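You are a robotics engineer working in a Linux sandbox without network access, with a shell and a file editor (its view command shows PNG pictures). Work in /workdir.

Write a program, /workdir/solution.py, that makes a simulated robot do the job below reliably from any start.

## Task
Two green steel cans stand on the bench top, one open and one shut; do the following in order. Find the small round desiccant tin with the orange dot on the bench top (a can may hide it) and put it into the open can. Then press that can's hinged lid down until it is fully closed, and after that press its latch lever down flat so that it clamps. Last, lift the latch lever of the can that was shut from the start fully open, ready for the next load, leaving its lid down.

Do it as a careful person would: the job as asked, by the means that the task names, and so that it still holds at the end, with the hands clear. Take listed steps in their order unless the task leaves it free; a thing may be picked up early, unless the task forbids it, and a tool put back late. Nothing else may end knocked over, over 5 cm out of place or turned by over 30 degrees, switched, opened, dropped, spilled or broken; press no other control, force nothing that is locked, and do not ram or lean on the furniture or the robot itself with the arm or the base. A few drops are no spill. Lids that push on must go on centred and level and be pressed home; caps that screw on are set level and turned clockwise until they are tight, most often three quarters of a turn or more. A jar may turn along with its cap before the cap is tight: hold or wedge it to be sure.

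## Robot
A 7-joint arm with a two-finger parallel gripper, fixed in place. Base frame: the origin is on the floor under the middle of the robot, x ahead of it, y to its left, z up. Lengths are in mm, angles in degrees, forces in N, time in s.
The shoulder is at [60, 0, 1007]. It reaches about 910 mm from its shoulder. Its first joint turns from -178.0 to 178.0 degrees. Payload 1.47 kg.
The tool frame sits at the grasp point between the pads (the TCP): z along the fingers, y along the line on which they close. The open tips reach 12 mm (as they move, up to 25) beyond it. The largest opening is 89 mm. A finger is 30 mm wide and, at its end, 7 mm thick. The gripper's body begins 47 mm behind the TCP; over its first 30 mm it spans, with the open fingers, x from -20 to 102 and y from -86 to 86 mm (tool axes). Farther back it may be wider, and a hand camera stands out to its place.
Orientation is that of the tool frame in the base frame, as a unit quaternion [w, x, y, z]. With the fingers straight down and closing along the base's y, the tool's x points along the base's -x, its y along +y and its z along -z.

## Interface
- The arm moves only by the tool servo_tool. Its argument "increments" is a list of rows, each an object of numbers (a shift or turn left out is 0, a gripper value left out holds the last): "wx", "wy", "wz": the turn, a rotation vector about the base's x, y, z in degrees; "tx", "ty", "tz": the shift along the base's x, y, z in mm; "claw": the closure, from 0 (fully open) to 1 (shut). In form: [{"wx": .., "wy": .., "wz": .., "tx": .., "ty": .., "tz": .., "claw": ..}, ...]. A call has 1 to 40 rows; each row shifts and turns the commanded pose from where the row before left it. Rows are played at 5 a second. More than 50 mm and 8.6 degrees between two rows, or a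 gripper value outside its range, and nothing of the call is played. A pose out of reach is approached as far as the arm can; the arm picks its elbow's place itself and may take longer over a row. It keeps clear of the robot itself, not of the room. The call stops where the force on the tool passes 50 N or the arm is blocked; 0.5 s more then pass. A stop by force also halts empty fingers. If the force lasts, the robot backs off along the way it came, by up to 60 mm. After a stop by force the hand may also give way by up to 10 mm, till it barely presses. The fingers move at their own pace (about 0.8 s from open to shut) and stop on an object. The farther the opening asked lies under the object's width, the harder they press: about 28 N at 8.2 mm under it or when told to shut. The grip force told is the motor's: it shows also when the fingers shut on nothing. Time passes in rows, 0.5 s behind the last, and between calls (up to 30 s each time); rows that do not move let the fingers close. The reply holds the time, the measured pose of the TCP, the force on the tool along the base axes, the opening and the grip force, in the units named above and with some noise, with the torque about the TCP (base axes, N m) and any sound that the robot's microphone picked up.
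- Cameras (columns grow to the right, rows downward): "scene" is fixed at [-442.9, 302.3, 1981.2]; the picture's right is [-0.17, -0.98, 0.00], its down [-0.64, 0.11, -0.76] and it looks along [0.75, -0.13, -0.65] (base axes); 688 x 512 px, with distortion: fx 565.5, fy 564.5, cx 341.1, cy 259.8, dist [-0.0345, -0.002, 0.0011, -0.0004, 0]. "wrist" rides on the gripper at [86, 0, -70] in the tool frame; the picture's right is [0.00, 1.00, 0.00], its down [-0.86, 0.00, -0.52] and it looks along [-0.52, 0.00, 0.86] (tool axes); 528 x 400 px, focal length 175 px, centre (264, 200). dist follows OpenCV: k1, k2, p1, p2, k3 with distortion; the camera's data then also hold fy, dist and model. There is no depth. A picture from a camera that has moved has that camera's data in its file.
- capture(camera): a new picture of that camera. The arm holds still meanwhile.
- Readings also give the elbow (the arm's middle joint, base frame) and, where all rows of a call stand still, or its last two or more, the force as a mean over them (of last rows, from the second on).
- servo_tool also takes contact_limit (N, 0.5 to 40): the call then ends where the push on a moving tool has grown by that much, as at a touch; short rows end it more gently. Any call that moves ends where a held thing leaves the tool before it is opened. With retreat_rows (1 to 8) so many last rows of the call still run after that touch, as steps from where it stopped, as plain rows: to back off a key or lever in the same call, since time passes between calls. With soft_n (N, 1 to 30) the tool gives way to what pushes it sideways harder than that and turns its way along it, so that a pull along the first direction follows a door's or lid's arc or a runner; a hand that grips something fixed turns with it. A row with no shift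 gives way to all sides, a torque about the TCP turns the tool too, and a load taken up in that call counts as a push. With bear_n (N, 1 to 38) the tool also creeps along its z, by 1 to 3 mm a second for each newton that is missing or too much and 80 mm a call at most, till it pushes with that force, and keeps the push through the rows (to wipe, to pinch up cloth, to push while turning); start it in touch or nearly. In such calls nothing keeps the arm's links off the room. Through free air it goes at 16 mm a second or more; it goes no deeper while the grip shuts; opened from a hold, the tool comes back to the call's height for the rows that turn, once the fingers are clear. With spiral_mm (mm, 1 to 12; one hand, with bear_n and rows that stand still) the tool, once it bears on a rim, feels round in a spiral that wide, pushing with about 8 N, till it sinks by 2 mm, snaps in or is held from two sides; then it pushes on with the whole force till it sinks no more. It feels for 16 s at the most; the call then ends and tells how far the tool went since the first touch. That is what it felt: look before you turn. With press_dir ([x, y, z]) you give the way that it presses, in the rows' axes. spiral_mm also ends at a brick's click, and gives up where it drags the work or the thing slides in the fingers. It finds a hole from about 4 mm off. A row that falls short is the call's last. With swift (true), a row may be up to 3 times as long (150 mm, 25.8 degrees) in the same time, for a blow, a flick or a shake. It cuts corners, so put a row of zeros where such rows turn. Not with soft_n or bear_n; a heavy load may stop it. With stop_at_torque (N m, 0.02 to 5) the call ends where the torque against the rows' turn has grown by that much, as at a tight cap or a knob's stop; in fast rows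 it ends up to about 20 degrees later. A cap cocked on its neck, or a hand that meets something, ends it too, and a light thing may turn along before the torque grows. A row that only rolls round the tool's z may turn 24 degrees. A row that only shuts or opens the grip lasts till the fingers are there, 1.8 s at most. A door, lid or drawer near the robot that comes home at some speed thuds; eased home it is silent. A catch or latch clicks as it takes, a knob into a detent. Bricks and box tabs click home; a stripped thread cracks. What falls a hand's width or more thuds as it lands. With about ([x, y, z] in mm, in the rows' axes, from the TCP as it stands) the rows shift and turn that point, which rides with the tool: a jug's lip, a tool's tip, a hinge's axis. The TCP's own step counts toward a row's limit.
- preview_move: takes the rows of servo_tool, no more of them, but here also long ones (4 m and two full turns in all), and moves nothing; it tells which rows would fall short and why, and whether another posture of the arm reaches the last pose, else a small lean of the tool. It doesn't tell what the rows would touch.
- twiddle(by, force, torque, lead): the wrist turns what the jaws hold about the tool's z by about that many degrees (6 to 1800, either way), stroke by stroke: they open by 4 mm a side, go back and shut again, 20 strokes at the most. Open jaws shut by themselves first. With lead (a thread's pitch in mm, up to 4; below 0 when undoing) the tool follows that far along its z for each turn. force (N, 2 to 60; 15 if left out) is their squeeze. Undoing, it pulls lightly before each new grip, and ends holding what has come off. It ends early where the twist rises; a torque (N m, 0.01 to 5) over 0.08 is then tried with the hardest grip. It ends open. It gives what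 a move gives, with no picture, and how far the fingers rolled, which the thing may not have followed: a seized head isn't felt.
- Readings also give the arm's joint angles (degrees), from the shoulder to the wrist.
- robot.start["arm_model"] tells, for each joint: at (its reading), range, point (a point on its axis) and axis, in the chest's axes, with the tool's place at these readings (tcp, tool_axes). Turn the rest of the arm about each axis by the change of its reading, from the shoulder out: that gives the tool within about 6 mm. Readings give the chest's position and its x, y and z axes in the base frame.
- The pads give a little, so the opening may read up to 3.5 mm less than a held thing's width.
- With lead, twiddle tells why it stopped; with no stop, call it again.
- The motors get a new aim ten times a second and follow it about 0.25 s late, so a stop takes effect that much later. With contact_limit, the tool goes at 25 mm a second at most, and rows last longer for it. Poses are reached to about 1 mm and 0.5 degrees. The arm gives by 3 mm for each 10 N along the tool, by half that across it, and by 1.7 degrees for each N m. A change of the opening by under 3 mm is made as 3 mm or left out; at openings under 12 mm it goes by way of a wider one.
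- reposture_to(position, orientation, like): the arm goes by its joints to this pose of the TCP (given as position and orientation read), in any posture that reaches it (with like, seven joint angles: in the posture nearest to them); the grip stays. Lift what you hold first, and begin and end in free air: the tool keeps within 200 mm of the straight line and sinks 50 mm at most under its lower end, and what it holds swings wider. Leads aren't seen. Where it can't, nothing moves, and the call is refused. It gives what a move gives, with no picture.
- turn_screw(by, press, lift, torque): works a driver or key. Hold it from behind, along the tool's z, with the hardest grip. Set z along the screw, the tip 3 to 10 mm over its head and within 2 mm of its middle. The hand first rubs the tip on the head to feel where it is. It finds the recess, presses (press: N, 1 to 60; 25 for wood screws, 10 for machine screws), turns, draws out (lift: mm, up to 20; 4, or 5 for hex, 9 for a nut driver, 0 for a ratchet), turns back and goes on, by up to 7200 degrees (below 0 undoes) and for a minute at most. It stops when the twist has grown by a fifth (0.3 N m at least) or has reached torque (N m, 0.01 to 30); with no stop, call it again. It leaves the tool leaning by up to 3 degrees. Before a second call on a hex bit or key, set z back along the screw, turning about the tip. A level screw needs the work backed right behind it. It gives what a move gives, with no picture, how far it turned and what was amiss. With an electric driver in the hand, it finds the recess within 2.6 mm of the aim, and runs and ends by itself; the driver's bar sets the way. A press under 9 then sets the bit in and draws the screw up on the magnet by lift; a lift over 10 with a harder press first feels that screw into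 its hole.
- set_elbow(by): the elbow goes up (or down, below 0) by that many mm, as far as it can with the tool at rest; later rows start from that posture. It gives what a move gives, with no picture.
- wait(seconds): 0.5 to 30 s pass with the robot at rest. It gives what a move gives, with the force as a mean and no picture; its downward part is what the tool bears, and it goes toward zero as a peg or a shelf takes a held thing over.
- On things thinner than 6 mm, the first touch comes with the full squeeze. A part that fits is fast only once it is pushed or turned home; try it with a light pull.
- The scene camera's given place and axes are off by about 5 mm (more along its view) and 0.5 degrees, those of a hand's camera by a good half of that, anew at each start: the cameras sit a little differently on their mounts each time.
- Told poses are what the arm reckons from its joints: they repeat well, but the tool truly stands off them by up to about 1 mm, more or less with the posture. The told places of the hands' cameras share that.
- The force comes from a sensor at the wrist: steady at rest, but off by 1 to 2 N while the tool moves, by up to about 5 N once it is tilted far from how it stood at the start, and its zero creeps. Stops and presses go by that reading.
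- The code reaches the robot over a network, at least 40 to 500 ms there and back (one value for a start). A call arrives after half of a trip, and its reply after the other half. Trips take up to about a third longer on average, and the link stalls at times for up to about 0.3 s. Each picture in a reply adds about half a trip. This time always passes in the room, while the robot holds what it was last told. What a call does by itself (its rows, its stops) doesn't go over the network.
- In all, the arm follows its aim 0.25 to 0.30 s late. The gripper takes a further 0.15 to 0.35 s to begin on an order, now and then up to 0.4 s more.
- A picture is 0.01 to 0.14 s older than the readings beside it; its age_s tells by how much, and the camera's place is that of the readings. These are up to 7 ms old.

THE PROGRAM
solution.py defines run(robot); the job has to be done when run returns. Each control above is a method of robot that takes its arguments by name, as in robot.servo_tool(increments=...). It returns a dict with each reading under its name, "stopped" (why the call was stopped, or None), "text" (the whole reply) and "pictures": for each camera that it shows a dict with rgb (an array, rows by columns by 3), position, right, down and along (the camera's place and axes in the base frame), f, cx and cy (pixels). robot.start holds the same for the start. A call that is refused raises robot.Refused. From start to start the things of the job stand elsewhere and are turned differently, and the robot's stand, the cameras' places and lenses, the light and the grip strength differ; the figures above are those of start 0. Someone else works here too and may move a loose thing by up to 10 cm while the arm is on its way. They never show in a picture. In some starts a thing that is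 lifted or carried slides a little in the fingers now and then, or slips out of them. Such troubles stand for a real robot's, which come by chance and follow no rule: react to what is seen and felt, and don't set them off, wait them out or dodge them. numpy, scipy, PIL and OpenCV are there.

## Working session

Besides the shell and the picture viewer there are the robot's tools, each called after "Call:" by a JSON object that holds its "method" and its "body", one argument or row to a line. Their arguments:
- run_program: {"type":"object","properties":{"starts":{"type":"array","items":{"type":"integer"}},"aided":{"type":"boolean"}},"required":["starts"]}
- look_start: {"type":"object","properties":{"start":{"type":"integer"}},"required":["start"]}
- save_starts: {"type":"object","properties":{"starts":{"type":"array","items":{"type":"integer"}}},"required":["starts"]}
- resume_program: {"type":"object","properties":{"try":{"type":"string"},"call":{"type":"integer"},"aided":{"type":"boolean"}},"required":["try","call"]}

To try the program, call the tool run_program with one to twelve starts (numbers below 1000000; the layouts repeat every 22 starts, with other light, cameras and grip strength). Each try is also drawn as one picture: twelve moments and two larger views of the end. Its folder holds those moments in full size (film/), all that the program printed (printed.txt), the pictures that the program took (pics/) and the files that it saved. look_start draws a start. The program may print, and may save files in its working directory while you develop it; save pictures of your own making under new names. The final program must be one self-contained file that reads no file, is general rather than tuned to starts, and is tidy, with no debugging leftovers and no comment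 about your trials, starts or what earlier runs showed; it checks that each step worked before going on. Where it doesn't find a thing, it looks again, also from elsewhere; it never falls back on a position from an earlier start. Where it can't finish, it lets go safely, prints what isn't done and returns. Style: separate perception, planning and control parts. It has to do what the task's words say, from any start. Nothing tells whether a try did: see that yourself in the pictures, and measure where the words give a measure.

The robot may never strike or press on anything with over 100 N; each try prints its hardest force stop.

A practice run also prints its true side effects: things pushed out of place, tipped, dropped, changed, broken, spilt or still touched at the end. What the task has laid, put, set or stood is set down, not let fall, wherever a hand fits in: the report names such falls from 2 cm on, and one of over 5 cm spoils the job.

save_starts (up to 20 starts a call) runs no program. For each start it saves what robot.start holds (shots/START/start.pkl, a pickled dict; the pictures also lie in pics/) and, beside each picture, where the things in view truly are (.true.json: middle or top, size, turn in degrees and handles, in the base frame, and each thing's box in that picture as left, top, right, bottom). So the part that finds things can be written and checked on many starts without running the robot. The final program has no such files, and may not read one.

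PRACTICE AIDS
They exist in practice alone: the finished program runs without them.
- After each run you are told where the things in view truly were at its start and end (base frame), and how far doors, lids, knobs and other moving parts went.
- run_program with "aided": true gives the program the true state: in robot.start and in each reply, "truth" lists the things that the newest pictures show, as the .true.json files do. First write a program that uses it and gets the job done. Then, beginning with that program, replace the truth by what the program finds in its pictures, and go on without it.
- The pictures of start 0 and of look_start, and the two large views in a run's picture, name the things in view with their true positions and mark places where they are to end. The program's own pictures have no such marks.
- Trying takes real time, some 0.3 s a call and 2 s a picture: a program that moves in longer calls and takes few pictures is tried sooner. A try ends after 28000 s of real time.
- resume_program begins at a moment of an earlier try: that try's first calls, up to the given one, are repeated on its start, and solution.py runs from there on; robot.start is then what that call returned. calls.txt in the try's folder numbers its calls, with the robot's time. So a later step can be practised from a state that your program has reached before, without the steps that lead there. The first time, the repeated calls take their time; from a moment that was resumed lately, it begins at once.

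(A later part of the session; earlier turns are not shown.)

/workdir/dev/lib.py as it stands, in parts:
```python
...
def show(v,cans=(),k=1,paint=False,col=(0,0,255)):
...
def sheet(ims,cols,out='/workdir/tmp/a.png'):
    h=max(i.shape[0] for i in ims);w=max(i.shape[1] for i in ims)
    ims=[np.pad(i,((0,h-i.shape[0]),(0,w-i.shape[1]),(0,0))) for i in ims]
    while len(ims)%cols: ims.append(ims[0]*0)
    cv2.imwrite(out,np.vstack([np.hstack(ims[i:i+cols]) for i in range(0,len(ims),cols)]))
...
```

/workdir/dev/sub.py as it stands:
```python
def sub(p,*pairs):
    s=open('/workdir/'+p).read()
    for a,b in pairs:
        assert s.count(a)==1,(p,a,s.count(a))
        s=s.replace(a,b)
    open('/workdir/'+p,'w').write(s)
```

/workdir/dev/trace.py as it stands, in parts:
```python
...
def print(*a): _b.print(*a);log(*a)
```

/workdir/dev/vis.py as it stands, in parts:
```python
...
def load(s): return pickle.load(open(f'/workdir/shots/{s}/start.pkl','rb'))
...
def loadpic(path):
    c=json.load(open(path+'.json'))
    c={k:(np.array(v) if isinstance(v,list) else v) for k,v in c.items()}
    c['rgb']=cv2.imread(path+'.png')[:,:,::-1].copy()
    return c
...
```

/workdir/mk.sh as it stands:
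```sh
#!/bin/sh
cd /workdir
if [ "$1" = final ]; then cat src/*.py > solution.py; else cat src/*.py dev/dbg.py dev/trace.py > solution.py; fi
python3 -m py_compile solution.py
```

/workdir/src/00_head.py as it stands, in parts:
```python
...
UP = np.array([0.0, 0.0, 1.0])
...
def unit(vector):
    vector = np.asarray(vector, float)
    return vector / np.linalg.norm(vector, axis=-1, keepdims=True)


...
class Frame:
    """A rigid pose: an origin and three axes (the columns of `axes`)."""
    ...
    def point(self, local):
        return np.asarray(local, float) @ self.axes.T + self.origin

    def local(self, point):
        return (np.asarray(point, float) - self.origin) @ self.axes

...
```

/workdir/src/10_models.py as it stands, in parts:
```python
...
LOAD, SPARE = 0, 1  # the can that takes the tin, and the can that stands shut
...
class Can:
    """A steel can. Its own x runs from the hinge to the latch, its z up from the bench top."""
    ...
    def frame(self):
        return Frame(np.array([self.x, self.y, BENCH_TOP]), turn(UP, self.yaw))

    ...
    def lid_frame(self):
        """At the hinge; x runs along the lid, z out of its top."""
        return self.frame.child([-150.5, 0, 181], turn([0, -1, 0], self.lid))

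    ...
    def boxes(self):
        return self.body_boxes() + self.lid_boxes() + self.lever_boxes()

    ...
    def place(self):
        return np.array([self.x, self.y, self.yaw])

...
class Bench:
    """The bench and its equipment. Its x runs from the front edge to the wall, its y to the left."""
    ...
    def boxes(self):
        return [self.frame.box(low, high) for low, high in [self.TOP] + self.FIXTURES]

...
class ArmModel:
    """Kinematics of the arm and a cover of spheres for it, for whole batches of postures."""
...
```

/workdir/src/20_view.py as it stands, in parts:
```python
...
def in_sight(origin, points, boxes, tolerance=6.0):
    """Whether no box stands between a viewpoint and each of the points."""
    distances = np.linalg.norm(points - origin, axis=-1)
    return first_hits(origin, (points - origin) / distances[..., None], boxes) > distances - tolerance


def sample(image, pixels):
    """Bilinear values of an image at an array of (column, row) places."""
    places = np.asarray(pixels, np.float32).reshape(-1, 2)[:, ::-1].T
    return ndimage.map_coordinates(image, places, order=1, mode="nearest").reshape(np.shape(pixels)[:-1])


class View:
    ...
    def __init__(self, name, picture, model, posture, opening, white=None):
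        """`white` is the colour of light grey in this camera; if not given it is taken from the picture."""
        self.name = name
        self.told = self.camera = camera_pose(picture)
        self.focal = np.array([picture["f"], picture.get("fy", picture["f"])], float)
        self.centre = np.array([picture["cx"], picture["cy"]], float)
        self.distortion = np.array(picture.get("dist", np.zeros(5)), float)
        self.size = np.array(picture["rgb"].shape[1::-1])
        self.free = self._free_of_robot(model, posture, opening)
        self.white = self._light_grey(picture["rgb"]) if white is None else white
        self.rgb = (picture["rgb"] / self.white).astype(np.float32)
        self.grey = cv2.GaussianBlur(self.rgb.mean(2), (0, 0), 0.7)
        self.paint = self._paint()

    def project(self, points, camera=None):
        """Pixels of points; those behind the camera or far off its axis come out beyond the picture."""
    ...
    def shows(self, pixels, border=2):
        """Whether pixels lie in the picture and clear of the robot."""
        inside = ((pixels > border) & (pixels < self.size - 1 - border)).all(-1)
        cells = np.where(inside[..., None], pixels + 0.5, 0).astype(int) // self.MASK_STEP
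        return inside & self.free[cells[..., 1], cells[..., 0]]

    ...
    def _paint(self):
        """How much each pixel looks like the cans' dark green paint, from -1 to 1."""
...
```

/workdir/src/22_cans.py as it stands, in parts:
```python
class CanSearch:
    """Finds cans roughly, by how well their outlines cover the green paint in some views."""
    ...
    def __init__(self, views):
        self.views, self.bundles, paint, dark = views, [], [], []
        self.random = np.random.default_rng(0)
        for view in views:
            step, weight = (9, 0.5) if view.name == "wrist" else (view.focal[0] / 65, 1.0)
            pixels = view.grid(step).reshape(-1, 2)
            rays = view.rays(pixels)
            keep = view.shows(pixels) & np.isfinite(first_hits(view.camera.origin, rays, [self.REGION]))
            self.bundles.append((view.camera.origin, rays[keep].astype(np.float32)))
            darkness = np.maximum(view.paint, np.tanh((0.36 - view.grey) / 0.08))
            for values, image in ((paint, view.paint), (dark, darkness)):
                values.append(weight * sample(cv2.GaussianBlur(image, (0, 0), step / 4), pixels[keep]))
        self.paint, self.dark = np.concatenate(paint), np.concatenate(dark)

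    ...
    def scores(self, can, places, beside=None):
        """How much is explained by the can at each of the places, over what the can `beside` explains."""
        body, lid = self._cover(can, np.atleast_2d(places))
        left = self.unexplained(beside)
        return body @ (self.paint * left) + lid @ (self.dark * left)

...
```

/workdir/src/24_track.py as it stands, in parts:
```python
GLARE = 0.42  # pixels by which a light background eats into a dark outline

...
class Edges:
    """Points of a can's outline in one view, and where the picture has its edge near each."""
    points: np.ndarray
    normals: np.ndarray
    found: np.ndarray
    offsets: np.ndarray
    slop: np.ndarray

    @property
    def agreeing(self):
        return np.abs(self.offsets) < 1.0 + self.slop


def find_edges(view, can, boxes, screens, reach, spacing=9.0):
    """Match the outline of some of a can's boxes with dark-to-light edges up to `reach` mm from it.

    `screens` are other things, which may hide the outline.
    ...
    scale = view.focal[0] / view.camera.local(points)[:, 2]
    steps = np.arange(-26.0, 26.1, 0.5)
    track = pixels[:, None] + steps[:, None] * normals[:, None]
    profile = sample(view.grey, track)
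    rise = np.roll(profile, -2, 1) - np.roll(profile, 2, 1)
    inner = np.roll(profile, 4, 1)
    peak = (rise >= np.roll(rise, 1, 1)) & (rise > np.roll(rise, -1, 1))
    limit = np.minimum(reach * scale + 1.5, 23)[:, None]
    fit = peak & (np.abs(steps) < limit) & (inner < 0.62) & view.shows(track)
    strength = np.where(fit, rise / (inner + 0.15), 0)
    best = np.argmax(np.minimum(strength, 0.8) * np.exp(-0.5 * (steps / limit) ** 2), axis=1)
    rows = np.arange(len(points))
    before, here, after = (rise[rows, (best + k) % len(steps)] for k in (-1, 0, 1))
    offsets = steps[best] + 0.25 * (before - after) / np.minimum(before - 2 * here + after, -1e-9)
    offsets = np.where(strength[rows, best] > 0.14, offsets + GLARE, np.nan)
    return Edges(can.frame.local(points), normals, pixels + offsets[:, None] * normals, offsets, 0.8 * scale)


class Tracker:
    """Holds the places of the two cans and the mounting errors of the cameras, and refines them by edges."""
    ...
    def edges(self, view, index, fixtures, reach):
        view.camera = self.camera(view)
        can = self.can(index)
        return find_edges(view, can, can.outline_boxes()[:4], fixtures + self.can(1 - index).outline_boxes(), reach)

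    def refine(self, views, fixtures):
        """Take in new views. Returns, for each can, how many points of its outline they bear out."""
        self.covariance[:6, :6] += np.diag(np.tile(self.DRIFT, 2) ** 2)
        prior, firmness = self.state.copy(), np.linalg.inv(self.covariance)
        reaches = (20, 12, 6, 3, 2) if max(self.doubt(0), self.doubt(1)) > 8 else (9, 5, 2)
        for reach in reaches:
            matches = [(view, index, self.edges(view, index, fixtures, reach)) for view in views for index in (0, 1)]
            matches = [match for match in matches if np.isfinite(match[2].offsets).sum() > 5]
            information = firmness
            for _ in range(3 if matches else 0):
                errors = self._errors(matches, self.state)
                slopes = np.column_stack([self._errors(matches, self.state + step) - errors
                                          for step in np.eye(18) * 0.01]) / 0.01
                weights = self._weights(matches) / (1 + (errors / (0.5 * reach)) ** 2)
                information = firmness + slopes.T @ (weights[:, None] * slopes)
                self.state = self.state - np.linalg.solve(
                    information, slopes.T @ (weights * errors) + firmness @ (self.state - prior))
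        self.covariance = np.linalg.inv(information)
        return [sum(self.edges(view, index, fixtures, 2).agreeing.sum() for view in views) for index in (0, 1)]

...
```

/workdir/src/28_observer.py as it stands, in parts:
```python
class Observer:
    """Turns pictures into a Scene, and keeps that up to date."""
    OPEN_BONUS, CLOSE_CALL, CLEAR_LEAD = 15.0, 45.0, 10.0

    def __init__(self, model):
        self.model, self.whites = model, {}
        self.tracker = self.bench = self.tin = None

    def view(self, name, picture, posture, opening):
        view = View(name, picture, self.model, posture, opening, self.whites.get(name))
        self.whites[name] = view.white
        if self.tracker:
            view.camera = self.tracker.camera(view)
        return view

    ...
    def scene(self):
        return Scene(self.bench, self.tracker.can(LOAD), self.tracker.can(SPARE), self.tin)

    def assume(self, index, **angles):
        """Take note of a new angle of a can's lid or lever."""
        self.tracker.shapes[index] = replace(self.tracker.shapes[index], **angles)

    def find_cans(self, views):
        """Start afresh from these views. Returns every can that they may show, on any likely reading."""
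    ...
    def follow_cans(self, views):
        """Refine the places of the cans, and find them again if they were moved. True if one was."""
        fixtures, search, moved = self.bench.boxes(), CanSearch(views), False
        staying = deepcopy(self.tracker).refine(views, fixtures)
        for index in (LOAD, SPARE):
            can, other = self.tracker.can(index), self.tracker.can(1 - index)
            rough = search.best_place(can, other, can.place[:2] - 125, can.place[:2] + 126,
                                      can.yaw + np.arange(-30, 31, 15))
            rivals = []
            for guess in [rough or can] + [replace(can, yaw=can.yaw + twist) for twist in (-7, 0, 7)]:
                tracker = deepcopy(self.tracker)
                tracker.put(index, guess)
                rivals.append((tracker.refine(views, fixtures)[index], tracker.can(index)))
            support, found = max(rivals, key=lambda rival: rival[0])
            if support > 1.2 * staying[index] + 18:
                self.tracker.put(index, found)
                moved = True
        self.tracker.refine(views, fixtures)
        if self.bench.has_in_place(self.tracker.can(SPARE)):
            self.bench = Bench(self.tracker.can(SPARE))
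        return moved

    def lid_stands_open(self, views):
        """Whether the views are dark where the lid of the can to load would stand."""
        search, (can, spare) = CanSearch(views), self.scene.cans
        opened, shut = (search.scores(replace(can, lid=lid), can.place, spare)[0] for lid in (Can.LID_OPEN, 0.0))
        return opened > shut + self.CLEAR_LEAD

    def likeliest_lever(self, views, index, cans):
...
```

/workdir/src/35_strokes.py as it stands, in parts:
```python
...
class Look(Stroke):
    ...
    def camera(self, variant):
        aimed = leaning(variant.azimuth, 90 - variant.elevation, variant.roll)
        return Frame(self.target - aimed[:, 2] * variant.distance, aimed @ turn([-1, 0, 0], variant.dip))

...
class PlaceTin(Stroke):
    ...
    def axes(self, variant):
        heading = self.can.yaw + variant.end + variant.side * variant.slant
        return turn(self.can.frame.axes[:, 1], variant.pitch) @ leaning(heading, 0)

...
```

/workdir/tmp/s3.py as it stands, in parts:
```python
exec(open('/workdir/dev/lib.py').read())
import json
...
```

```bash
cd /workdir && sed -n '/LowerLid/,/PressLid/p' runs/018_start12/trace.txt | grep -v repos | cut -c1-220 | head -40; ls runs/018_start12/pics | grep png | tr '\n' ' '
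```

```text
  plans 258 0.9s LowerLid side=1 camer=-1 radiu=246 first=3 last=-11 tilt=25 room 12.5 score 62 [-14, 18, -28, 82, 96, 125, 94]
#38 servo t74 [ 492.1  156.9 1136.6] F [0. 0. 0.] op 61.9 0.0 q [-42, 13, 66, 81, 0, 101, -94]   [103.0, 70.0, -0.0]
  follow 2.1s  [446.4 186.1 148.6] lid 103 +-0.9 [ 362.3  586.5 -135.8] lid 0 +-1.7 cam [-1.8  1.7  0.7]
  adjust LowerLid side=1 camer=-1 radiu=247 first=3 last=-11 tilt=25 room 12.6 score 71 [-16, 17, -24, 82, 95, 124, 94]
#44 servo t84 [ 555.1  -40.6 1304.2] F [-0.4  0.5 -0.3] op 61.9 0.1 q [-16, 17, -24, 82, 95, 124, 94]   [103.0, 70.0, -0.0]
#45 servo t88 [ 585.9   10.9 1301.8] F [-0.4  0.3 -0.3] op 61.9 0.0 q [-11, 17, -21, 83, 95, 117, 94]   [103.0, 70.0, -0.0]
#46 servo t89 [ 585.9   11.  1301.7] F [-0.4  0.3 -0.2] op 36.1 0.1 q [-11, 17, -21, 83, 95, 117, 94]   [103.0, 70.0, -0.0]
#47 servo t97 [ 324.3  166.2 1102.1] F [-0.9 -0.8 -4. ] op 36.5 2.1 q [-5, -59, -3, 161, 66, 75, 1]   [7.2, 69.3, -0.0, -0.0]
#48 servo t99 [ 306.4  138.3 1103. ] F [-0.3  0.1 -0.1] op 36.1 0.2 q [-9, -62, -9, 162, 60, 81, 1]  ['heard: thud'] [-0.0, 47.2, -0.0, -0.0]
#49 servo t100 [ 294.7  120.1 1117.9] F [-0.3  0.2 -0.1] op 36.1 0.0 q [-10, -64, -12, 159, 56, 85, 3]   [-0.0, 47.2, -0.0]
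  plans 287 0.4s Look dista=318 eleva=66 azimu=145 roll=-29 dip=15 room 70.6 score 39 [38, -28, 0, 96, -11, 93, -51]
#50 servo t102 [ 294.9  120.3 1117.8] F [-0.3  0.3 -0.2] op 88.9 0.0 q [-10, -64, -12, 159, 56, 85, 3]   [-0.0, 47.2, -0.0]
  lid open True
  follow 2.0s MOVED [444.7 193.2 149. ] lid 103 +-0.8 [ 362.3  586.  -135.8] lid 0 +-1.8 cam [-1.8  1.9  0.7]
While closing that can's lid: the lid still stands open
  plans 253 0.9s LowerLid side=1 camer=-1 radiu=251 first=-5 last=-12 tilt=22 room 12.9 score 64 [24, 26, -76, 96, 118, 136, 93]
#54 servo t109 [ 362.   178.3 1287.6] F [ 0.1 -0.1 -0.2] op 61.9 0.0 q [39, -28, -1, 95, -11, 94, -51]   [-0.0, 47.2, -0.0]
  follow 1.8s  [444.2 194.  148.9] lid 103 +-1.1 [ 362.5  585.8 -135.8] lid 0 +-1.8 cam [-1.9  1.8  0.7]
  adjust LowerLid side=1 camer=-1 radiu=251 first=-5 last=-13 tilt=21 room 12.8 score 73 [23, 25, -75, 95, 116, 135, 93]
#61 servo t118 [ 553.4  -33.3 1300.6] F [-0.2  0.2 -0.1] op 61.9 0.0 q [23, 25, -74, 95, 116, 134, 93]   [-0.0, 47.2, -0.0]
#62 servo t122 [ 584.6   17.6 1305.3] F [-0.4  0.4  0. ] op 61.9 0.0 q [30, 25, -74, 94, 117, 127, 93]   [-0.0, 47.2, -0.0]
#63 servo t123 [ 584.8   17.6 1305.3] F [-0.4  0.3  0. ] op 36.1 0.1 q [30, 25, -74, 94, 117, 127, 93]   [-0.0, 47.2, -0.0]
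#64 servo t131 [ 318.5  173.6 1103.3] F [-0.9 -0.6  1.9] op 35.7 0.1 q [95, 82, -148, 161, 97, 148, -10]   [-0.0, 47.2, -0.0, -0.0]
#65 servo t133 [ 300.6  145.6 1102.4] F [-0.4  0.2 -0.1] op 36.1 0.2 q [90, 77, -152, 160, 85, 151, -20]   [-0.0, 47.1, -0.0, -0.0]
#66 servo t134 [ 289.   127.  1117.1] F [-0.6  0.2 -0.2] op 36.1 0.1 q [87, 73, -155, 156, 77, 153, -24]   [-0.0, 47.1, -0.0]
  plans 322 0.5s Look dista=297 eleva=76 azimu=130 roll=-33 dip=13 room 42.7 score 41 [90, 58, -148, 84, 63, 131, -96]
#67 servo t136 [ 289.3  127.2 1117. ] F [-0.5  0.2 -0.3] op 88.5 0.2 q [87, 73, -155, 156, 77, 153, -24]   [-0.0, 47.1, -0.0]
  lid open False
  follow 2.0s  [442.6 190.  148.7] lid 0 +-1.0 [ 363.2  585.1 -135.5] lid 0 +-1.7 cam [-1.9  1.7  0.6]
  plans 335 0.2s PressLid headi=180 lean=0 room 20.8 score 77 [93, 79, -145, 96, 64, 140, -22]
000_scene.png 000_wrist.png 003_wrist.png 004_scene.png 005_wrist.png 006_scene.png 022_wrist.png 023_scene.png 036_wrist.png 037_scene.png 045_wrist.png 046_scene.png 052_wrist.png 053_scene.png 065_wrist.png 066_scene.png 073_wrist.png 074_scene.png 086_wrist.png 087_scene.png 096_wrist.png 097_scene.png 102_wrist.png 103_scene.png 113_wrist.png 114_scene.png 123_wrist.png 124_scene.png 128_wrist.png 129_scene.png 140_wrist.png 141_scene.png 
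```

```bash
cd /workdir && cat >> dev/lib.py <<'EOF'
def recs(run):
    R,st=pickle.load(open(f'/workdir/runs/{run}/rec.pkl','rb'))
    files={n:sorted(glob.glob(f'/workdir/runs/{run}/pics/*_{n}.png')) for n in('wrist','scene')}
    st['pictures']={n:vis.loadpic(files[n][0][:-4]) for n in files};m=ArmModel(st)
    for r in R:
        o=Observer(m);t=o.tracker=Tracker([Can(*c) for c in r['shapes']]);t.state=r['state'].copy();t.covariance=r['cov'].copy()
        o.bench=Bench(t.can(1));o.bench.frame=Frame(*r['bench'])
        V=[]
        for n,k,q,op,w in r['views']:
            o.whites[n]=w;v=o.view(n,vis.loadpic(files[n][k][:-4]),q,op);v.id=files[n][k].split('/')[-1][:3];V.append(v)
        yield o,V,r['truth']
EOF
cat > tmp/s4.py <<'EOF'
exec(open('/workdir/dev/lib.py').read())
for o,V,T in recs('018_start12'):
    if V[0].id=='073':
        can,spare=o.scene.cans
        for vs in ([V[0]],[V[1]],V):
            s=CanSearch(vs);print([s.scores(replace(can,lid=l),can.place,spare)[0] for l in(103,0)])
        sheet([show(v,[replace(can,lid=103),spare]) for v in V]+[show(v,[],paint=True) for v in V],2)
EOF
python3 tmp/s4.py
```

```text
[np.float32(-57.7468), np.float32(0.0)]
[np.float32(62.430878), np.float32(83.64812)]
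[np.float32(4.684082), np.float32(83.64812)]
```

View /workdir/tmp/a.png

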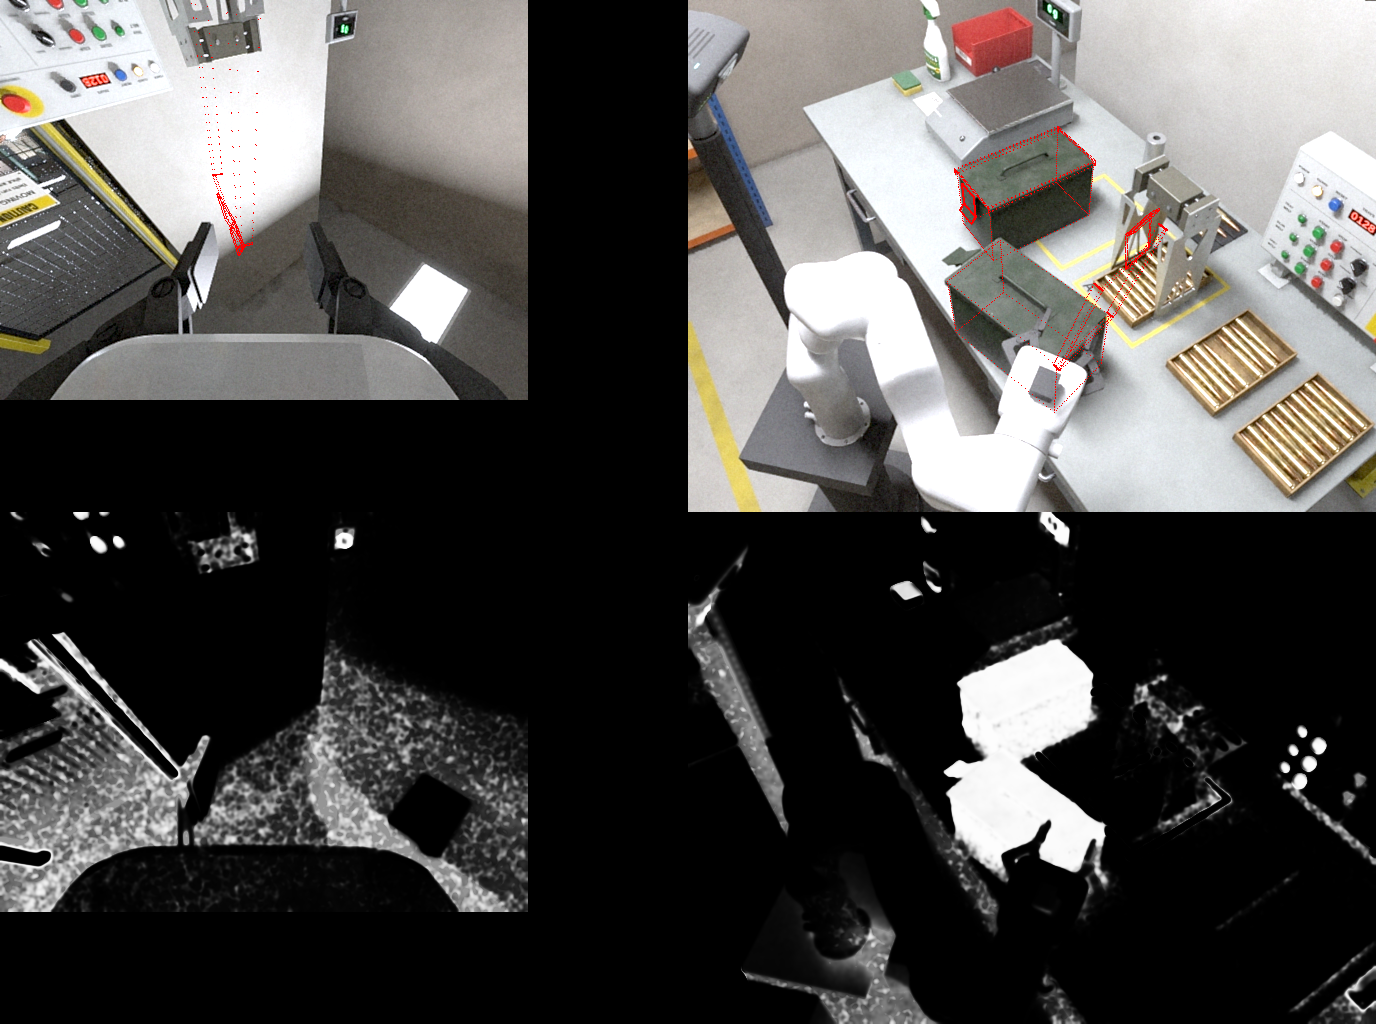

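```bash
cd /workdir && sed -i "s/'073'/'065'/" tmp/s4.py && python3 tmp/s4.py
```

```text
[np.float32(111.64778), np.float32(77.971214)]
[np.float32(126.92047), np.float32(147.81387)]
[np.float32(238.56825), np.float32(225.7851)]
```

View /workdir/tmp/a.png

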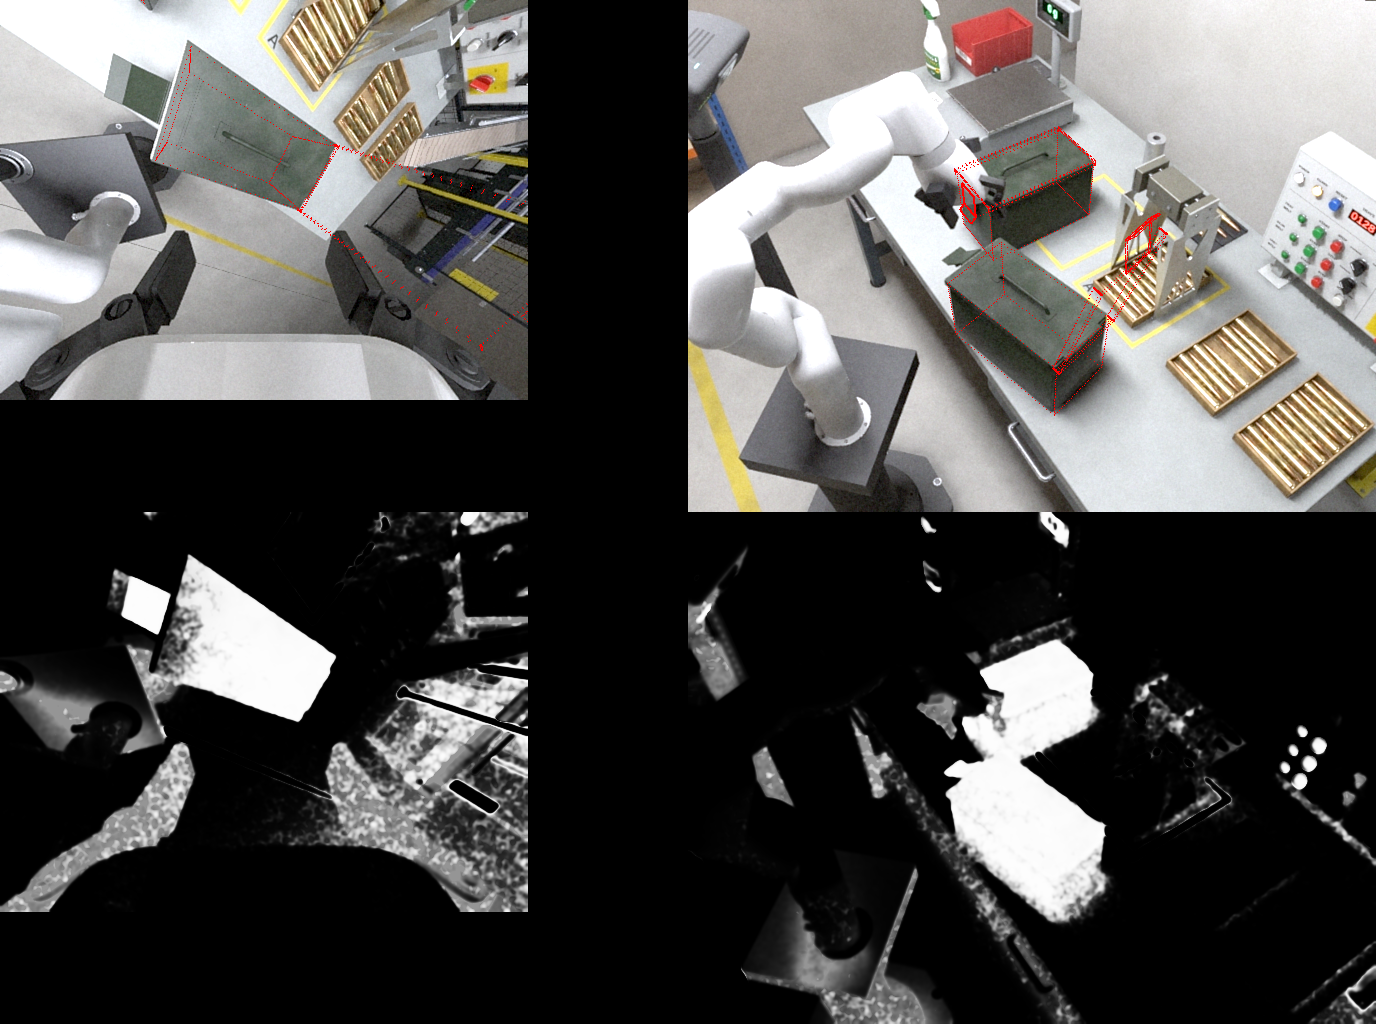

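```bash
cd /workdir && cat > tmp/e1.py <<'EOF'
exec(open('/workdir/dev/sub.py').read())
sub('src/28_observer.py',
('''        """Whether the views are dark where the lid of the can to load would stand."""
        search, (can, spare) = CanSearch(views), self.scene.cans
        opened, shut = (search.scores(replace(can, lid=lid), can.place, spare)[0] for lid in (Can.LID_OPEN, 0.0))
        return opened > shut + self.CLEAR_LEAD
''','''        """Whether the lid of the can to load is up: then no view can see anything light through its place."""
        lid = replace(self.tracker.can(LOAD), lid=Can.LID_OPEN).lid_frame
        points = lid.point([(x, y, 0) for x in range(25, 290, 15) for y in range(-60, 61, 20)])
        light = np.zeros(len(points), bool)
        for view in views:
            origin, pixels = view.camera.origin, view.project(points)
            facing = np.abs(unit(points - origin) @ lid.axes[:, 2]) > 0.2
            light |= (facing & view.shows(pixels) & in_sight(origin, points, self.bench.boxes())
                      & (sample(view.darkness, pixels) < -0.5))
        self.dbg=light.mean()
        return light.mean() < 0.2
'''),
('''    OPEN_BONUS, CLOSE_CALL, CLEAR_LEAD = 15.0, 45.0, 10.0
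''','''    OPEN_BONUS, CLOSE_CALL = 15.0, 45.0
'''))
sub('src/20_view.py',
('''        self.paint = self._paint()
''','''        self.paint = self._paint()
        self.darkness = np.maximum(self.paint, np.tanh((0.36 - self.grey) / 0.08))
'''))
sub('src/22_cans.py',
('''            darkness = np.maximum(view.paint, np.tanh((0.36 - view.grey) / 0.08))
''',''),('(dark, darkness)','(dark, view.darkness)'))
EOF
python3 tmp/e1.py; cat > tmp/s4.py <<'EOF'
exec(open('/workdir/dev/lib.py').read())
for run in sorted(glob.glob('runs/018_*')):
    row=[]
    for o,V,T in recs(run[5:]):
        c=o.scene.load_can
        lids=[t['now'] for t in T if t['name']=='can lid' and np.linalg.norm(np.array(t['pivot'])-c.lid_frame.origin)<30]
        o.lid_stands_open(V);row.append('%s:%s %.2f'%(V[0].id,'%.0f'%abs(lids[0]) if lids else '?',o.dbg))
    print(run,' | '.join(row))
EOF
python3 tmp/s4.py
```

```text
runs/018_start11 004:103 0.00 | 006:103 0.00 | 018:103 0.00 | 032:103 0.00 | 041:103 0.00 | 061:103 0.00 | 074:0 1.00 | 078:0 0.53 | 087:0 0.53 | 098:0 0.52 | 104:0 0.53 | 116:0 0.92
runs/018_start12 003:103 0.00 | 005:103 0.00 | 022:103 0.00 | 036:103 0.00 | 045:103 0.00 | 052:103 0.00 | 065:0 0.44 | 073:0 0.09 | 086:0 0.53 | 096:0 0.00 | 102:0 0.00 | 113:0 0.00 | 123:0 0.00 | 128:0 0.00 | 140:0 0.00
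runs/018_start14 005:103 0.00 | 007:103 0.00 | 016:103 0.00 | 026:103 0.00 | 035:103 0.00 | 045:103 0.00 | 058:0 0.84 | 063:0 0.27 | 073:0 0.25 | 084:0 0.81 | 090:0 0.25 | 104:0 0.25
runs/018_start15 004:103 0.00 | 006:103 0.00 | 023:103 0.00 | 036:103 0.00 | 045:103 0.00 | 052:103 0.00 | 065:0 0.75 | 070:0 0.44 | 079:0 0.44 | 089:0 0.45 | 095:0 0.45 | 108:0 0.45
runs/018_start16 003:103 0.00 | 005:103 0.00 | 018:103 0.00 | 032:103 0.00 | 035:103 0.00 | 044:103 0.00 | 053:103 0.00 | 067:0 0.87 | 074:0 0.40 | 085:0 0.44 | 094:0 0.41 | 101:0 0.43 | 113:0 0.44
runs/018_start17 004:103 0.00 | 006:103 0.00 | 018:103 0.00 | 028:103 0.00 | 037:103 0.00 | 046:103 0.00 | 059:0 0.42 | 064:0 0.11 | 074:0 0.10 | 085:0 0.35 | 091:0 0.11 | 104:0 0.12
```

```bash
cd /workdir && python3 - <<'EOF'
exec(open('/workdir/dev/sub.py').read())
sub('src/28_observer.py',('''        self.dbg=light.mean()
        return light.mean() < 0.2
''','''        return light.mean() < 0.1
'''))
EOF
cat >> dev/lib.py <<'EOF'
def true_cans(T,scene):
    out=[None,None]
    for t in T:
        if t['name']=='can lid' or (t['name']=='can latch' and t['pivot'][2]<1070):
            u=np.cross(UP,unit(t['axis']));c=np.array(t['pivot'])+(150.5 if t['name']=='can lid' else -155)*u
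            k=int(np.argmin([np.linalg.norm(c[:2]-s.place[:2]) for s in scene.cans]))
            if out[k] is None or t['name']=='can lid': out[k]=Can(c[0],c[1],np.degrees(np.arctan2(u[1],u[0])))
    return out
def err(c,t):
    if t is None: return -1
    return max(np.linalg.norm(c.frame.point([x,0,0])-t.frame.point([x,0,0])) for x in(-150,150))
EOF
cat > tmp/s5.py <<'EOF'
exec(open('/workdir/dev/lib.py').read())
for run in sorted(sum((glob.glob('runs/'+a) for a in sys.argv[1:]),[])):
    row=[]
    for o,V,T in recs(run[5:]):
        tc=true_cans(T,o.scene);mv=o.follow_cans(V)
        row.append('%s%s %.0f/%.0f'%(V[0].id,'M' if mv else '',*[err(c,t) for c,t in zip(o.scene.cans,tc)]))
    print(run,' | '.join(row),flush=True)
EOF
python3 tmp/s5.py '018_*'
```

```text
runs/018_start11 004 1/2 | 006 1/2 | 018 1/2 | 032 0/2 | 041 1/3 | 061 0/3 | 074 1/3 | 078 1/2 | 087 2/1 | 098 2/1 | 104 2/1 | 116 2/1
runs/018_start12 003 2/8 | 005 2/8 | 022 2/8 | 036 4/9 | 045 5/10 | 052 4/11 | 065M 7/10 | 073 7/10 | 086 5/8 | 096 4/4 | 102 3/6 | 113 2/5 | 123 2/1 | 128 2/2 | 140 2/2
runs/018_start14 005 1/2 | 007 1/2 | 016 1/2 | 026 1/2 | 035 1/1 | 045 2/2 | 058 1/2 | 063 1/2 | 073 1/2 | 084 1/1 | 090 2/1 | 104 2/4
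runs/018_start15 004 1/3 | 006 1/3 | 023 1/3 | 036 1/2 | 045 1/2 | 052 2/3 | 065 2/2 | 070 2/1 | 079 2/2 | 089 2/2 | 095 4/0 | 108 3/1
runs/018_start16 003 3/5 | 005 3/4 | 018 3/4 | 032M 3/18 | 035 3/17 | 044 2/17 | 053 1/16 | 067M 0/3 | 074 1/-1 | 085 1/1 | 094 1/0 | 101 2/1 | 113 1/1
runs/018_start17 004 2/2 | 006 2/2 | 018 2/2 | 028 2/-1 | 037 2/-1 | 046 2/2 | 059 1/2 | 064 1/2 | 074 1/2 | 085 3/1 | 091 3/0 | 104 2/1
```

```bash
cd /workdir && for f in runs/01[3478]*/trace.txt; do echo $f $(grep "find_tin" $f | cut -c12-40 | tr -d '\n' | sed 's/ 894. //g; s/  */ /g' | cut -c1-150); done; cat > tmp/s4.py <<'EOF'
exec(open('/workdir/dev/lib.py').read())
ims=[]
for run,k in (('018_start12','005'),('018_start16','032')):
  for o,V,T in recs(run):
    if V[0].id==k:
        tc=true_cans(T,o.scene);o.follow_cans(V)
        for v in V:
            im=show(v,[o.scene.spare_can],3);c=(v.project(o.scene.spare_can.frame.point([0,0,90]))*3).astype(int)
            e=o.tracker.edges(v,1,o.bench.boxes(),4)
            for p,a in zip(e.found,e.agreeing):
                if np.isfinite(p).all(): cv2.circle(im,tuple(((p+.5)*3).astype(int).tolist()),2,(0,255,0) if a else (0,255,255),-1)
            x,y=np.clip(c-[350,250],0,np.array(im.shape[1::-1])-[700,500]);ims.append(im[y:y+500,x:x+700])
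sheet(ims,2)
EOF
python3 tmp/s4.py
```

```text
runs/014_start1/trace.txt True [794.2 -7.5]True [798.2 -12.1]True [795.3 -7.8]True [430.4 193.8]
runs/014_start2/trace.txt True [667.3 -12.2]True [668.3 -8.9]True [667.1 -14.1]True [422.8 130.1]
runs/014_start4/trace.txt True [ 735.4 -221.3 ]True [ 740.2 -224. ]True [ 740.9 -222.6 ]True [428.6 120.2]
runs/014_start5/trace.txt True [596.3 -60. ]True [598.5 -59.3]True [595.5 -62.5]True [476.8 199.3]
runs/017_start10/trace.txt True [ 526.6 -496.6 ]True [ 525.9 -496. ]True [ 522.3 -494.3 ]True [475.2 -28.1]
runs/017_start11/trace.txt True [ 661.7 -124.9 ]False [ 661.7 -124.9 ]False [ 661.7 -124.9 ]False [ 661.7 -124.9 ]False [ 661.7 -124.9 ]False [ 661.7 -124.9 ]False [ 661.7 -124.
runs/017_start6/trace.txt True [682.1 155.2]True [681.9 153.3]True [681.3 154. ]True [506.5 24.6]
runs/017_start7/trace.txt True [784.1 181.3]True [787.5 179.8]True [785.6 178.2]True [528.1 102.4]
runs/017_start8/trace.txt True [ 596.5 -278.9 ]True [ 599.1 -280.5 ]True [ 598.4 -279.4 ]True [607. -58.7]
runs/017_start9/trace.txt True [ 856.1 -100.4 ]True [855.2 -99.1]True [849.8 -97.9]True [450.5 148.8]
runs/018_start11/trace.txt True [ 661.7 -124.9 ]True [ 666.4 -128. ]True [ 667.2 -128.9 ]True [398.5 328.8]
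runs/018_start12/trace.txt True [842.7 29. ]True [840.5 31.3]True [839.7 33.4]True [445.6 182.3]
runs/018_start14/trace.txt True [631.3 -69.2]True [630.3 -66.3]True [628.2 -65.8]True [373.5 241.1]
runs/018_start15/trace.txt True [804.8 -49.4]True [807.6 -44.9]True [806.5 -43.7]True [387.8 230.5]
runs/018_start16/trace.txt True [705.5 -78.3]True [705.7 -73.5]True [704.8 -74.7]True [578.8 86. ]
runs/018_start17/trace.txt True [689.3 117.1]True [688.6 114.5]True [685.2 115.5]True [464.9 196.9]
```

View /workdir/tmp/a.png

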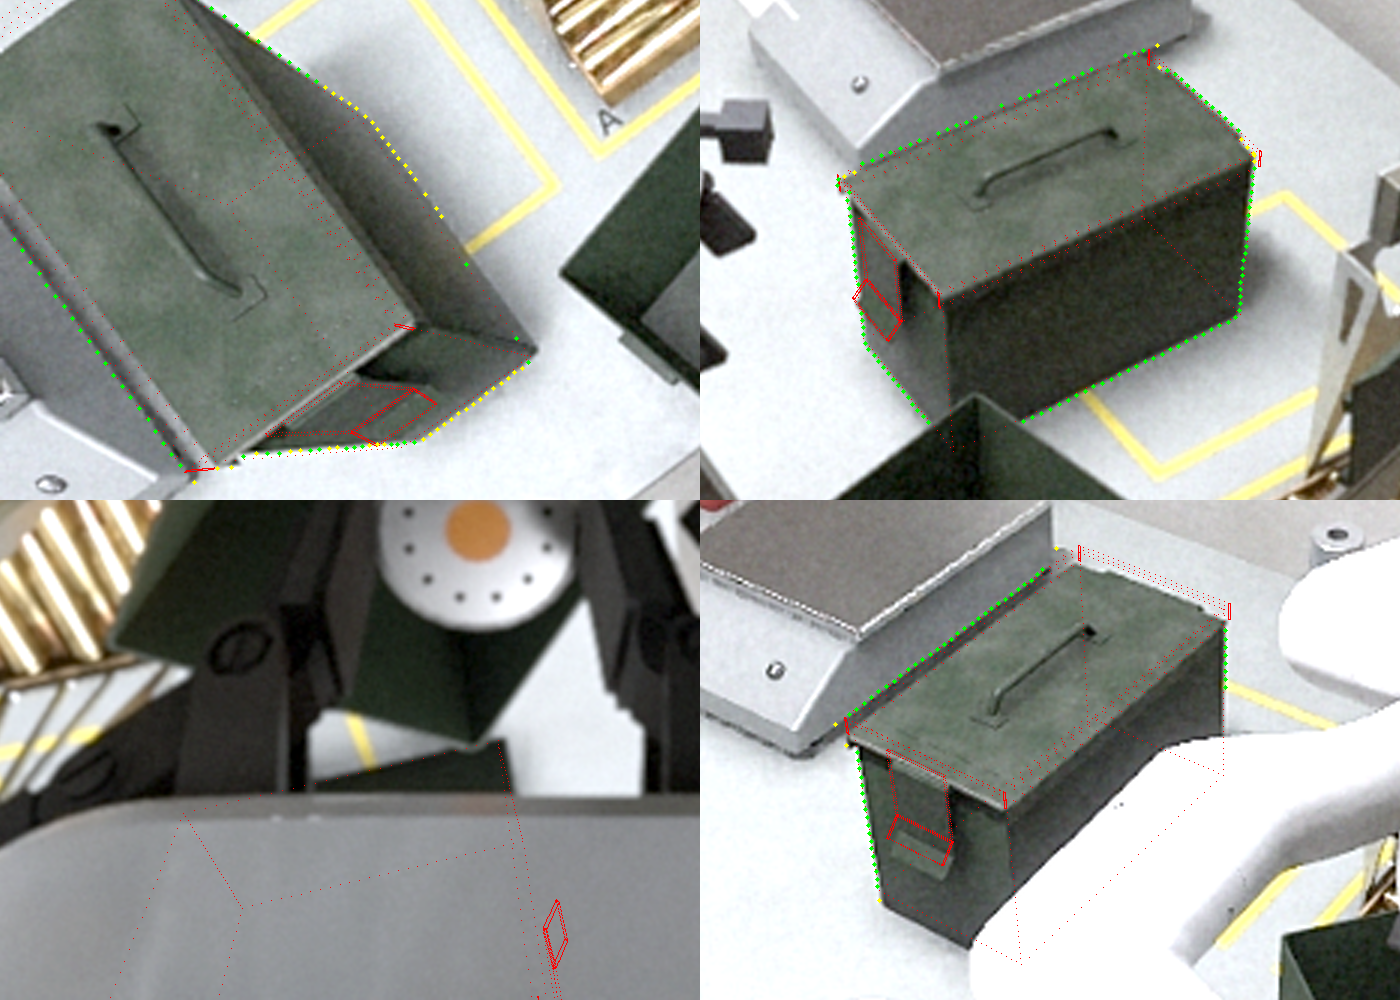

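```bash
cd /workdir && cat > tmp/s6.py <<'EOF'
exec(open('/workdir/dev/lib.py').read())
exec(open('/workdir/tmp/patch.py').read())
allerr=[]
for run in sorted(sum((glob.glob('runs/'+a) for a in sys.argv[1:]),[])):
    row=[];O=None
    for o,V,T in recs(run[5:]):
        if O is None:
            O=o;V0=[o.view(n,vis.loadpic(f'{run}/pics/000_{n}'),np.array(ST['joint angles']),ST['opening']) for n in('wrist','scene')] if (ST:=pickle.load(open(run+'/rec.pkl','rb'))[1]) else 0
            O.find_cans(V0+V)
        else:
            for k in(0,1):
                c=o.tracker.shapes[k];tl=[t['now'] for t in T if t['name']=='can lid' and np.linalg.norm(np.array(t['pivot'])-o.tracker.can(k).lid_frame.origin)<30]
                O.assume(k,lid=(103. if tl[0]>50 else 0.) if tl else c.lid,lever=c.lever)
        for v in V: v.camera=O.tracker.camera(v)
        tc=true_cans(T,O.scene);mv=O.follow_cans(V);e=[err(c,t) for c,t in zip(O.scene.cans,tc)];allerr.append(e)
        row.append('%s%.0f/%.0f'%('M' if mv else '',*e))
    print(run[5:],' '.join(row),flush=True)
A=np.array(allerr);print([(A[A[:,k]>=0,k].mean().round(2),np.percentile(A[:,k],95).round(1)) for k in(0,1)])
EOF
echo "" > tmp/patch.py; python3 - <<'EOF'
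exec(open('/workdir/dev/sub.py').read())
sub('src/24_track.py',('''    fit = peak & (np.abs(steps) < limit) & (inner < 0.62) & view.shows(track)
''','''    painted = sample(view.darkness, track)
    fit = (peak & (np.abs(steps) < limit) & (inner < 0.62) & view.shows(track)
           & (np.roll(painted, 5, 1) + np.roll(painted, 9, 1) > PAINTED))
'''),('GLARE = 0.42','PAINTED=-0.3\nGLARE = 0.42'))
EOF
(python3 tmp/s6.py '018_*' > tmp/o1.txt &) ; sleep 5; echo "PAINTED=-9" > tmp/patch.py; python3 tmp/s6.py '018_*'; sleep 8; cat tmp/o1.txt
```

```text
018_start11 1/2 1/2 1/2 0/2 1/3 0/3 1/3 1/2 2/1 2/1 2/1 2/1
018_start12 2/8 2/8 2/8 4/9 5/10 4/11 3/11 2/10 2/10 2/4 2/5 2/5 2/1 2/2 2/2
018_start14 1/2 1/2 1/2 1/2 1/1 2/2 1/2 1/2 1/2 1/1 2/1 2/4
018_start15 1/3 1/3 1/3 1/2 1/2 2/3 2/2 2/1 2/2 2/2 4/0 3/1
018_start16 3/5 3/4 3/4 M3/17 3/17 2/17 1/15 M0/4 M1/-1 M1/8 1/3 2/1 1/1
018_start17 2/2 2/2 2/2 2/-1 2/-1 2/2 1/2 1/2 1/2 3/1 3/0 2/1
[(np.float64(1.78), np.float64(3.4)), (np.float64(3.95), np.float64(12.0))]
018_start11 1/2 1/2 1/2 0/2 1/3 0/3 1/3 1/2 2/1 2/1 2/1 2/1
018_start12 1/2 1/2 2/2 2/3 2/3 1/4 1/3 0/3 1/3 1/2 1/1 1/1 1/0 1/1 1/1
018_start14 1/2 1/2 1/2 1/2 1/1 1/2 1/2 1/2 1/2 1/1 2/1 2/4
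018_start15 1/3 1/3 1/3 1/2 1/2 2/3 1/2 2/0 2/1 2/1 4/0 3/1
018_start16 M3/8 3/6 3/5 M3/18 2/18 2/18 1/16 M0/3 M1/-1 M1/7 1/2 2/1 1/1
018_start17 2/2 2/2 2/2 2/-1 2/-1 2/1 1/2 1/2 1/1 3/1 3/0 2/1
[(np.float64(1.45), np.float64(3.0)), (np.float64(3.02), np.float64(9.8))]
```

```bash
cd /workdir && python3 - <<'EOF'
exec(open('/workdir/dev/sub.py').read())
sub('src/24_track.py',('''    painted = sample(view.darkness, track)
    fit = (peak & (np.abs(steps) < limit) & (inner < 0.62) & view.shows(track)
           & (np.roll(painted, 5, 1) + np.roll(painted, 9, 1) > PAINTED))
''','''    dark = sample(view.darkness, track)
    painted = (inner < 0.62) & (np.roll(dark, 5, 1) + np.roll(dark, 9, 1) > -0.3)
    fit = peak & painted & (np.abs(steps) < limit) & view.shows(track)
'''),('PAINTED=-0.3\n',''))
sub('src/28_observer.py',('''            if support > 1.2 * staying[index] + 18:
''','''            cover = search.scores(can, np.array([can.place, found.place]), other)
            if support > staying[index] + 8: print('   rival',index,staying[index],support,cover,(found.place-can.place))
            if support > 1.2 * staying[index] + 18 and cover[1] > cover[0] - 2:
'''))
EOF
echo "" > tmp/patch.py; python3 tmp/s6.py '018_start16' '018_start14'  '018_start15'; sed -i '/rival.,index/d' src/28_observer.py
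```

```text
   rival 0 192 202 [479.5 479. ] [-0.2 -2.  -0.2]
   rival 1 131 141 [285.4 283.1] [ 1.6 -5.7 -0.2]
018_start14 1/2 1/2 1/2 1/2 1/1 1/2 1/2 1/2 1/2 1/1 2/1 2/4
   rival 0 102 112 [68.2 67.4] [ 0.1 -4.   0.4]
   rival 1 168 185 [172.5 172. ] [ 0.6 -3.8 -0.9]
018_start15 1/3 1/3 1/3 1/2 1/2 2/3 1/2 2/0 2/1 2/1 4/0 3/1
   rival 1 23 47 [71.5 72.3] [ 1.7 -2.5 -1.4]
   rival 1 91 102 [116.3 115.5] [-7.3  0.8 -2.1]
   rival 1 41 84 [77.  76.2] [ 0.3 14.9  0.7]
   rival 1 33 65 [45.  47.1] [ -1.5 -14.6   0.5]
   rival 1 33 58 [55.7 55.7] [-4.9  2.9  2.8]
   rival 1 0 23 [10.5 12.1] [ 3.6 -8.8 -3.5]
   rival 1 104 119 [57.1 59.6] [3.8 6.4 0.4]
018_start16 M3/8 3/6 3/5 M3/18 2/18 2/18 1/16 M0/3 M1/-1 M1/7 1/2 2/1 1/1
[(np.float64(1.57), np.float64(3.2)), (np.float64(4.2), np.float64(17.9))]
```

```bash
cd /workdir && python3 - <<'EOF'
exec(open('/workdir/dev/sub.py').read())
sub('src/24_track.py',('''    return Edges(can.frame.local(points), normals, pixels + offsets[:, None] * normals, offsets, 0.8 * scale)
''','''    bare = dark[:, (steps < -1.9) & (steps > -6)].min(1) < -0.5
    return Edges(can.frame.local(points), normals, pixels + offsets[:, None] * normals, offsets, 0.8 * scale, bare)
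'''),('''    slop: np.ndarray

''','''    slop: np.ndarray
    bare: np.ndarray

'''),('''        return np.abs(self.offsets) < 1.0 + self.slop
''','''        return np.abs(self.offsets) < 1.0 + self.slop

    @property
    def support(self):
        return int(self.agreeing.sum() - self.bare.sum())
'''),('.agreeing.sum() for view in views) for','.support for view in views) for'))
sub('src/28_observer.py',('''            cover = search.scores(can, np.array([can.place, found.place]), other)
            if support > 1.2 * staying[index] + 18 and cover[1] > cover[0] - 2:
''','''            if support > staying[index] + 8: print('   rival',index,staying[index],support,(found.place-can.place))
            if support > staying[index] + 0.2 * abs(staying[index]) + 22:
'''))
EOF
(python3 tmp/s6.py '018_start11' '018_start12' '018_start17' > tmp/o1.txt &); python3 tmp/s6.py '018_start16' '018_start14'  '018_start15'; sleep 5; cat tmp/o1.txt
```

```text
   rival 0 179 190 [-0.2 -2.  -0.2]
   rival 0 187 196 [-0.7 -2.1  0. ]
018_start14 1/2 1/2 1/2 1/2 1/1 1/2 1/2 1/2 1/2 1/1 2/1 2/4
   rival 0 101 112 [-0.4 -3.3  1.4]
018_start15 1/3 1/3 1/3 1/2 1/2 2/3 1/2 2/0 2/1 2/1 4/0 3/1
   rival 1 21 44 [ 2.  -2.3 -1.5]
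   rival 1 37 57 [ 1.3 14.2 -0.2]
   rival 1 36 59 [ 0.9 14.2 -0.2]
   rival 1 24 53 [ 1.2 13.4 -0.3]
   rival 1 33 49 [ -1.3 -14.4   0.6]
   rival 1 19 48 [-6.9 -3.6  1.9]
   rival 1 0 23 [  1.2 -11.9  -2.6]
   rival 1 58 70 [6.2 9.9 0.5]
   rival 1 95 118 [ 5.4  5.2 -0.1]
018_start16 3/5 3/4 3/3 3/3 3/4 M2/18 1/16 1/7 M2/-1 M2/12 1/6 2/2 1/2
[(np.float64(1.63), np.float64(3.2)), (np.float64(3.6), np.float64(12.6))]
   rival 1 93 102 [-2.5 -0.2 -1.1]
   rival 1 182 192 [0.6 0.8 0.2]
018_start11 1/2 1/2 1/2 0/2 1/3 0/3 1/3 1/2 2/1 2/1 2/1 2/1
018_start12 1/2 1/2 2/2 2/3 2/3 1/4 1/3 0/3 1/3 1/2 1/1 1/1 1/0 1/1 1/1
```

```bash
cd /workdir && python3 - <<'EOF'
exec(open('/workdir/dev/sub.py').read())
sub('src/28_observer.py',('''            if support > staying[index] + 8: print('   rival',index,staying[index],support,(found.place-can.place))
            if support > staying[index] + 0.2 * abs(staying[index]) + 22:
''','''            near = np.linalg.norm(found.frame.origin - can.frame.origin) < 25  # may be a neighbour's edge
            if support > staying[index] + 0.2 * abs(staying[index]) + (40 if near else 20):
'''))
EOF
python3 tmp/s6.py '018_start16'; ./mk.sh
```

```text
018_start16 3/5 3/4 3/3 3/3 3/4 2/5 1/6 1/5 2/-1 2/3 1/1 2/1 2/2
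[(np.float64(2.12), np.float64(3.1)), (np.float64(3.64), np.float64(5.5))]
```

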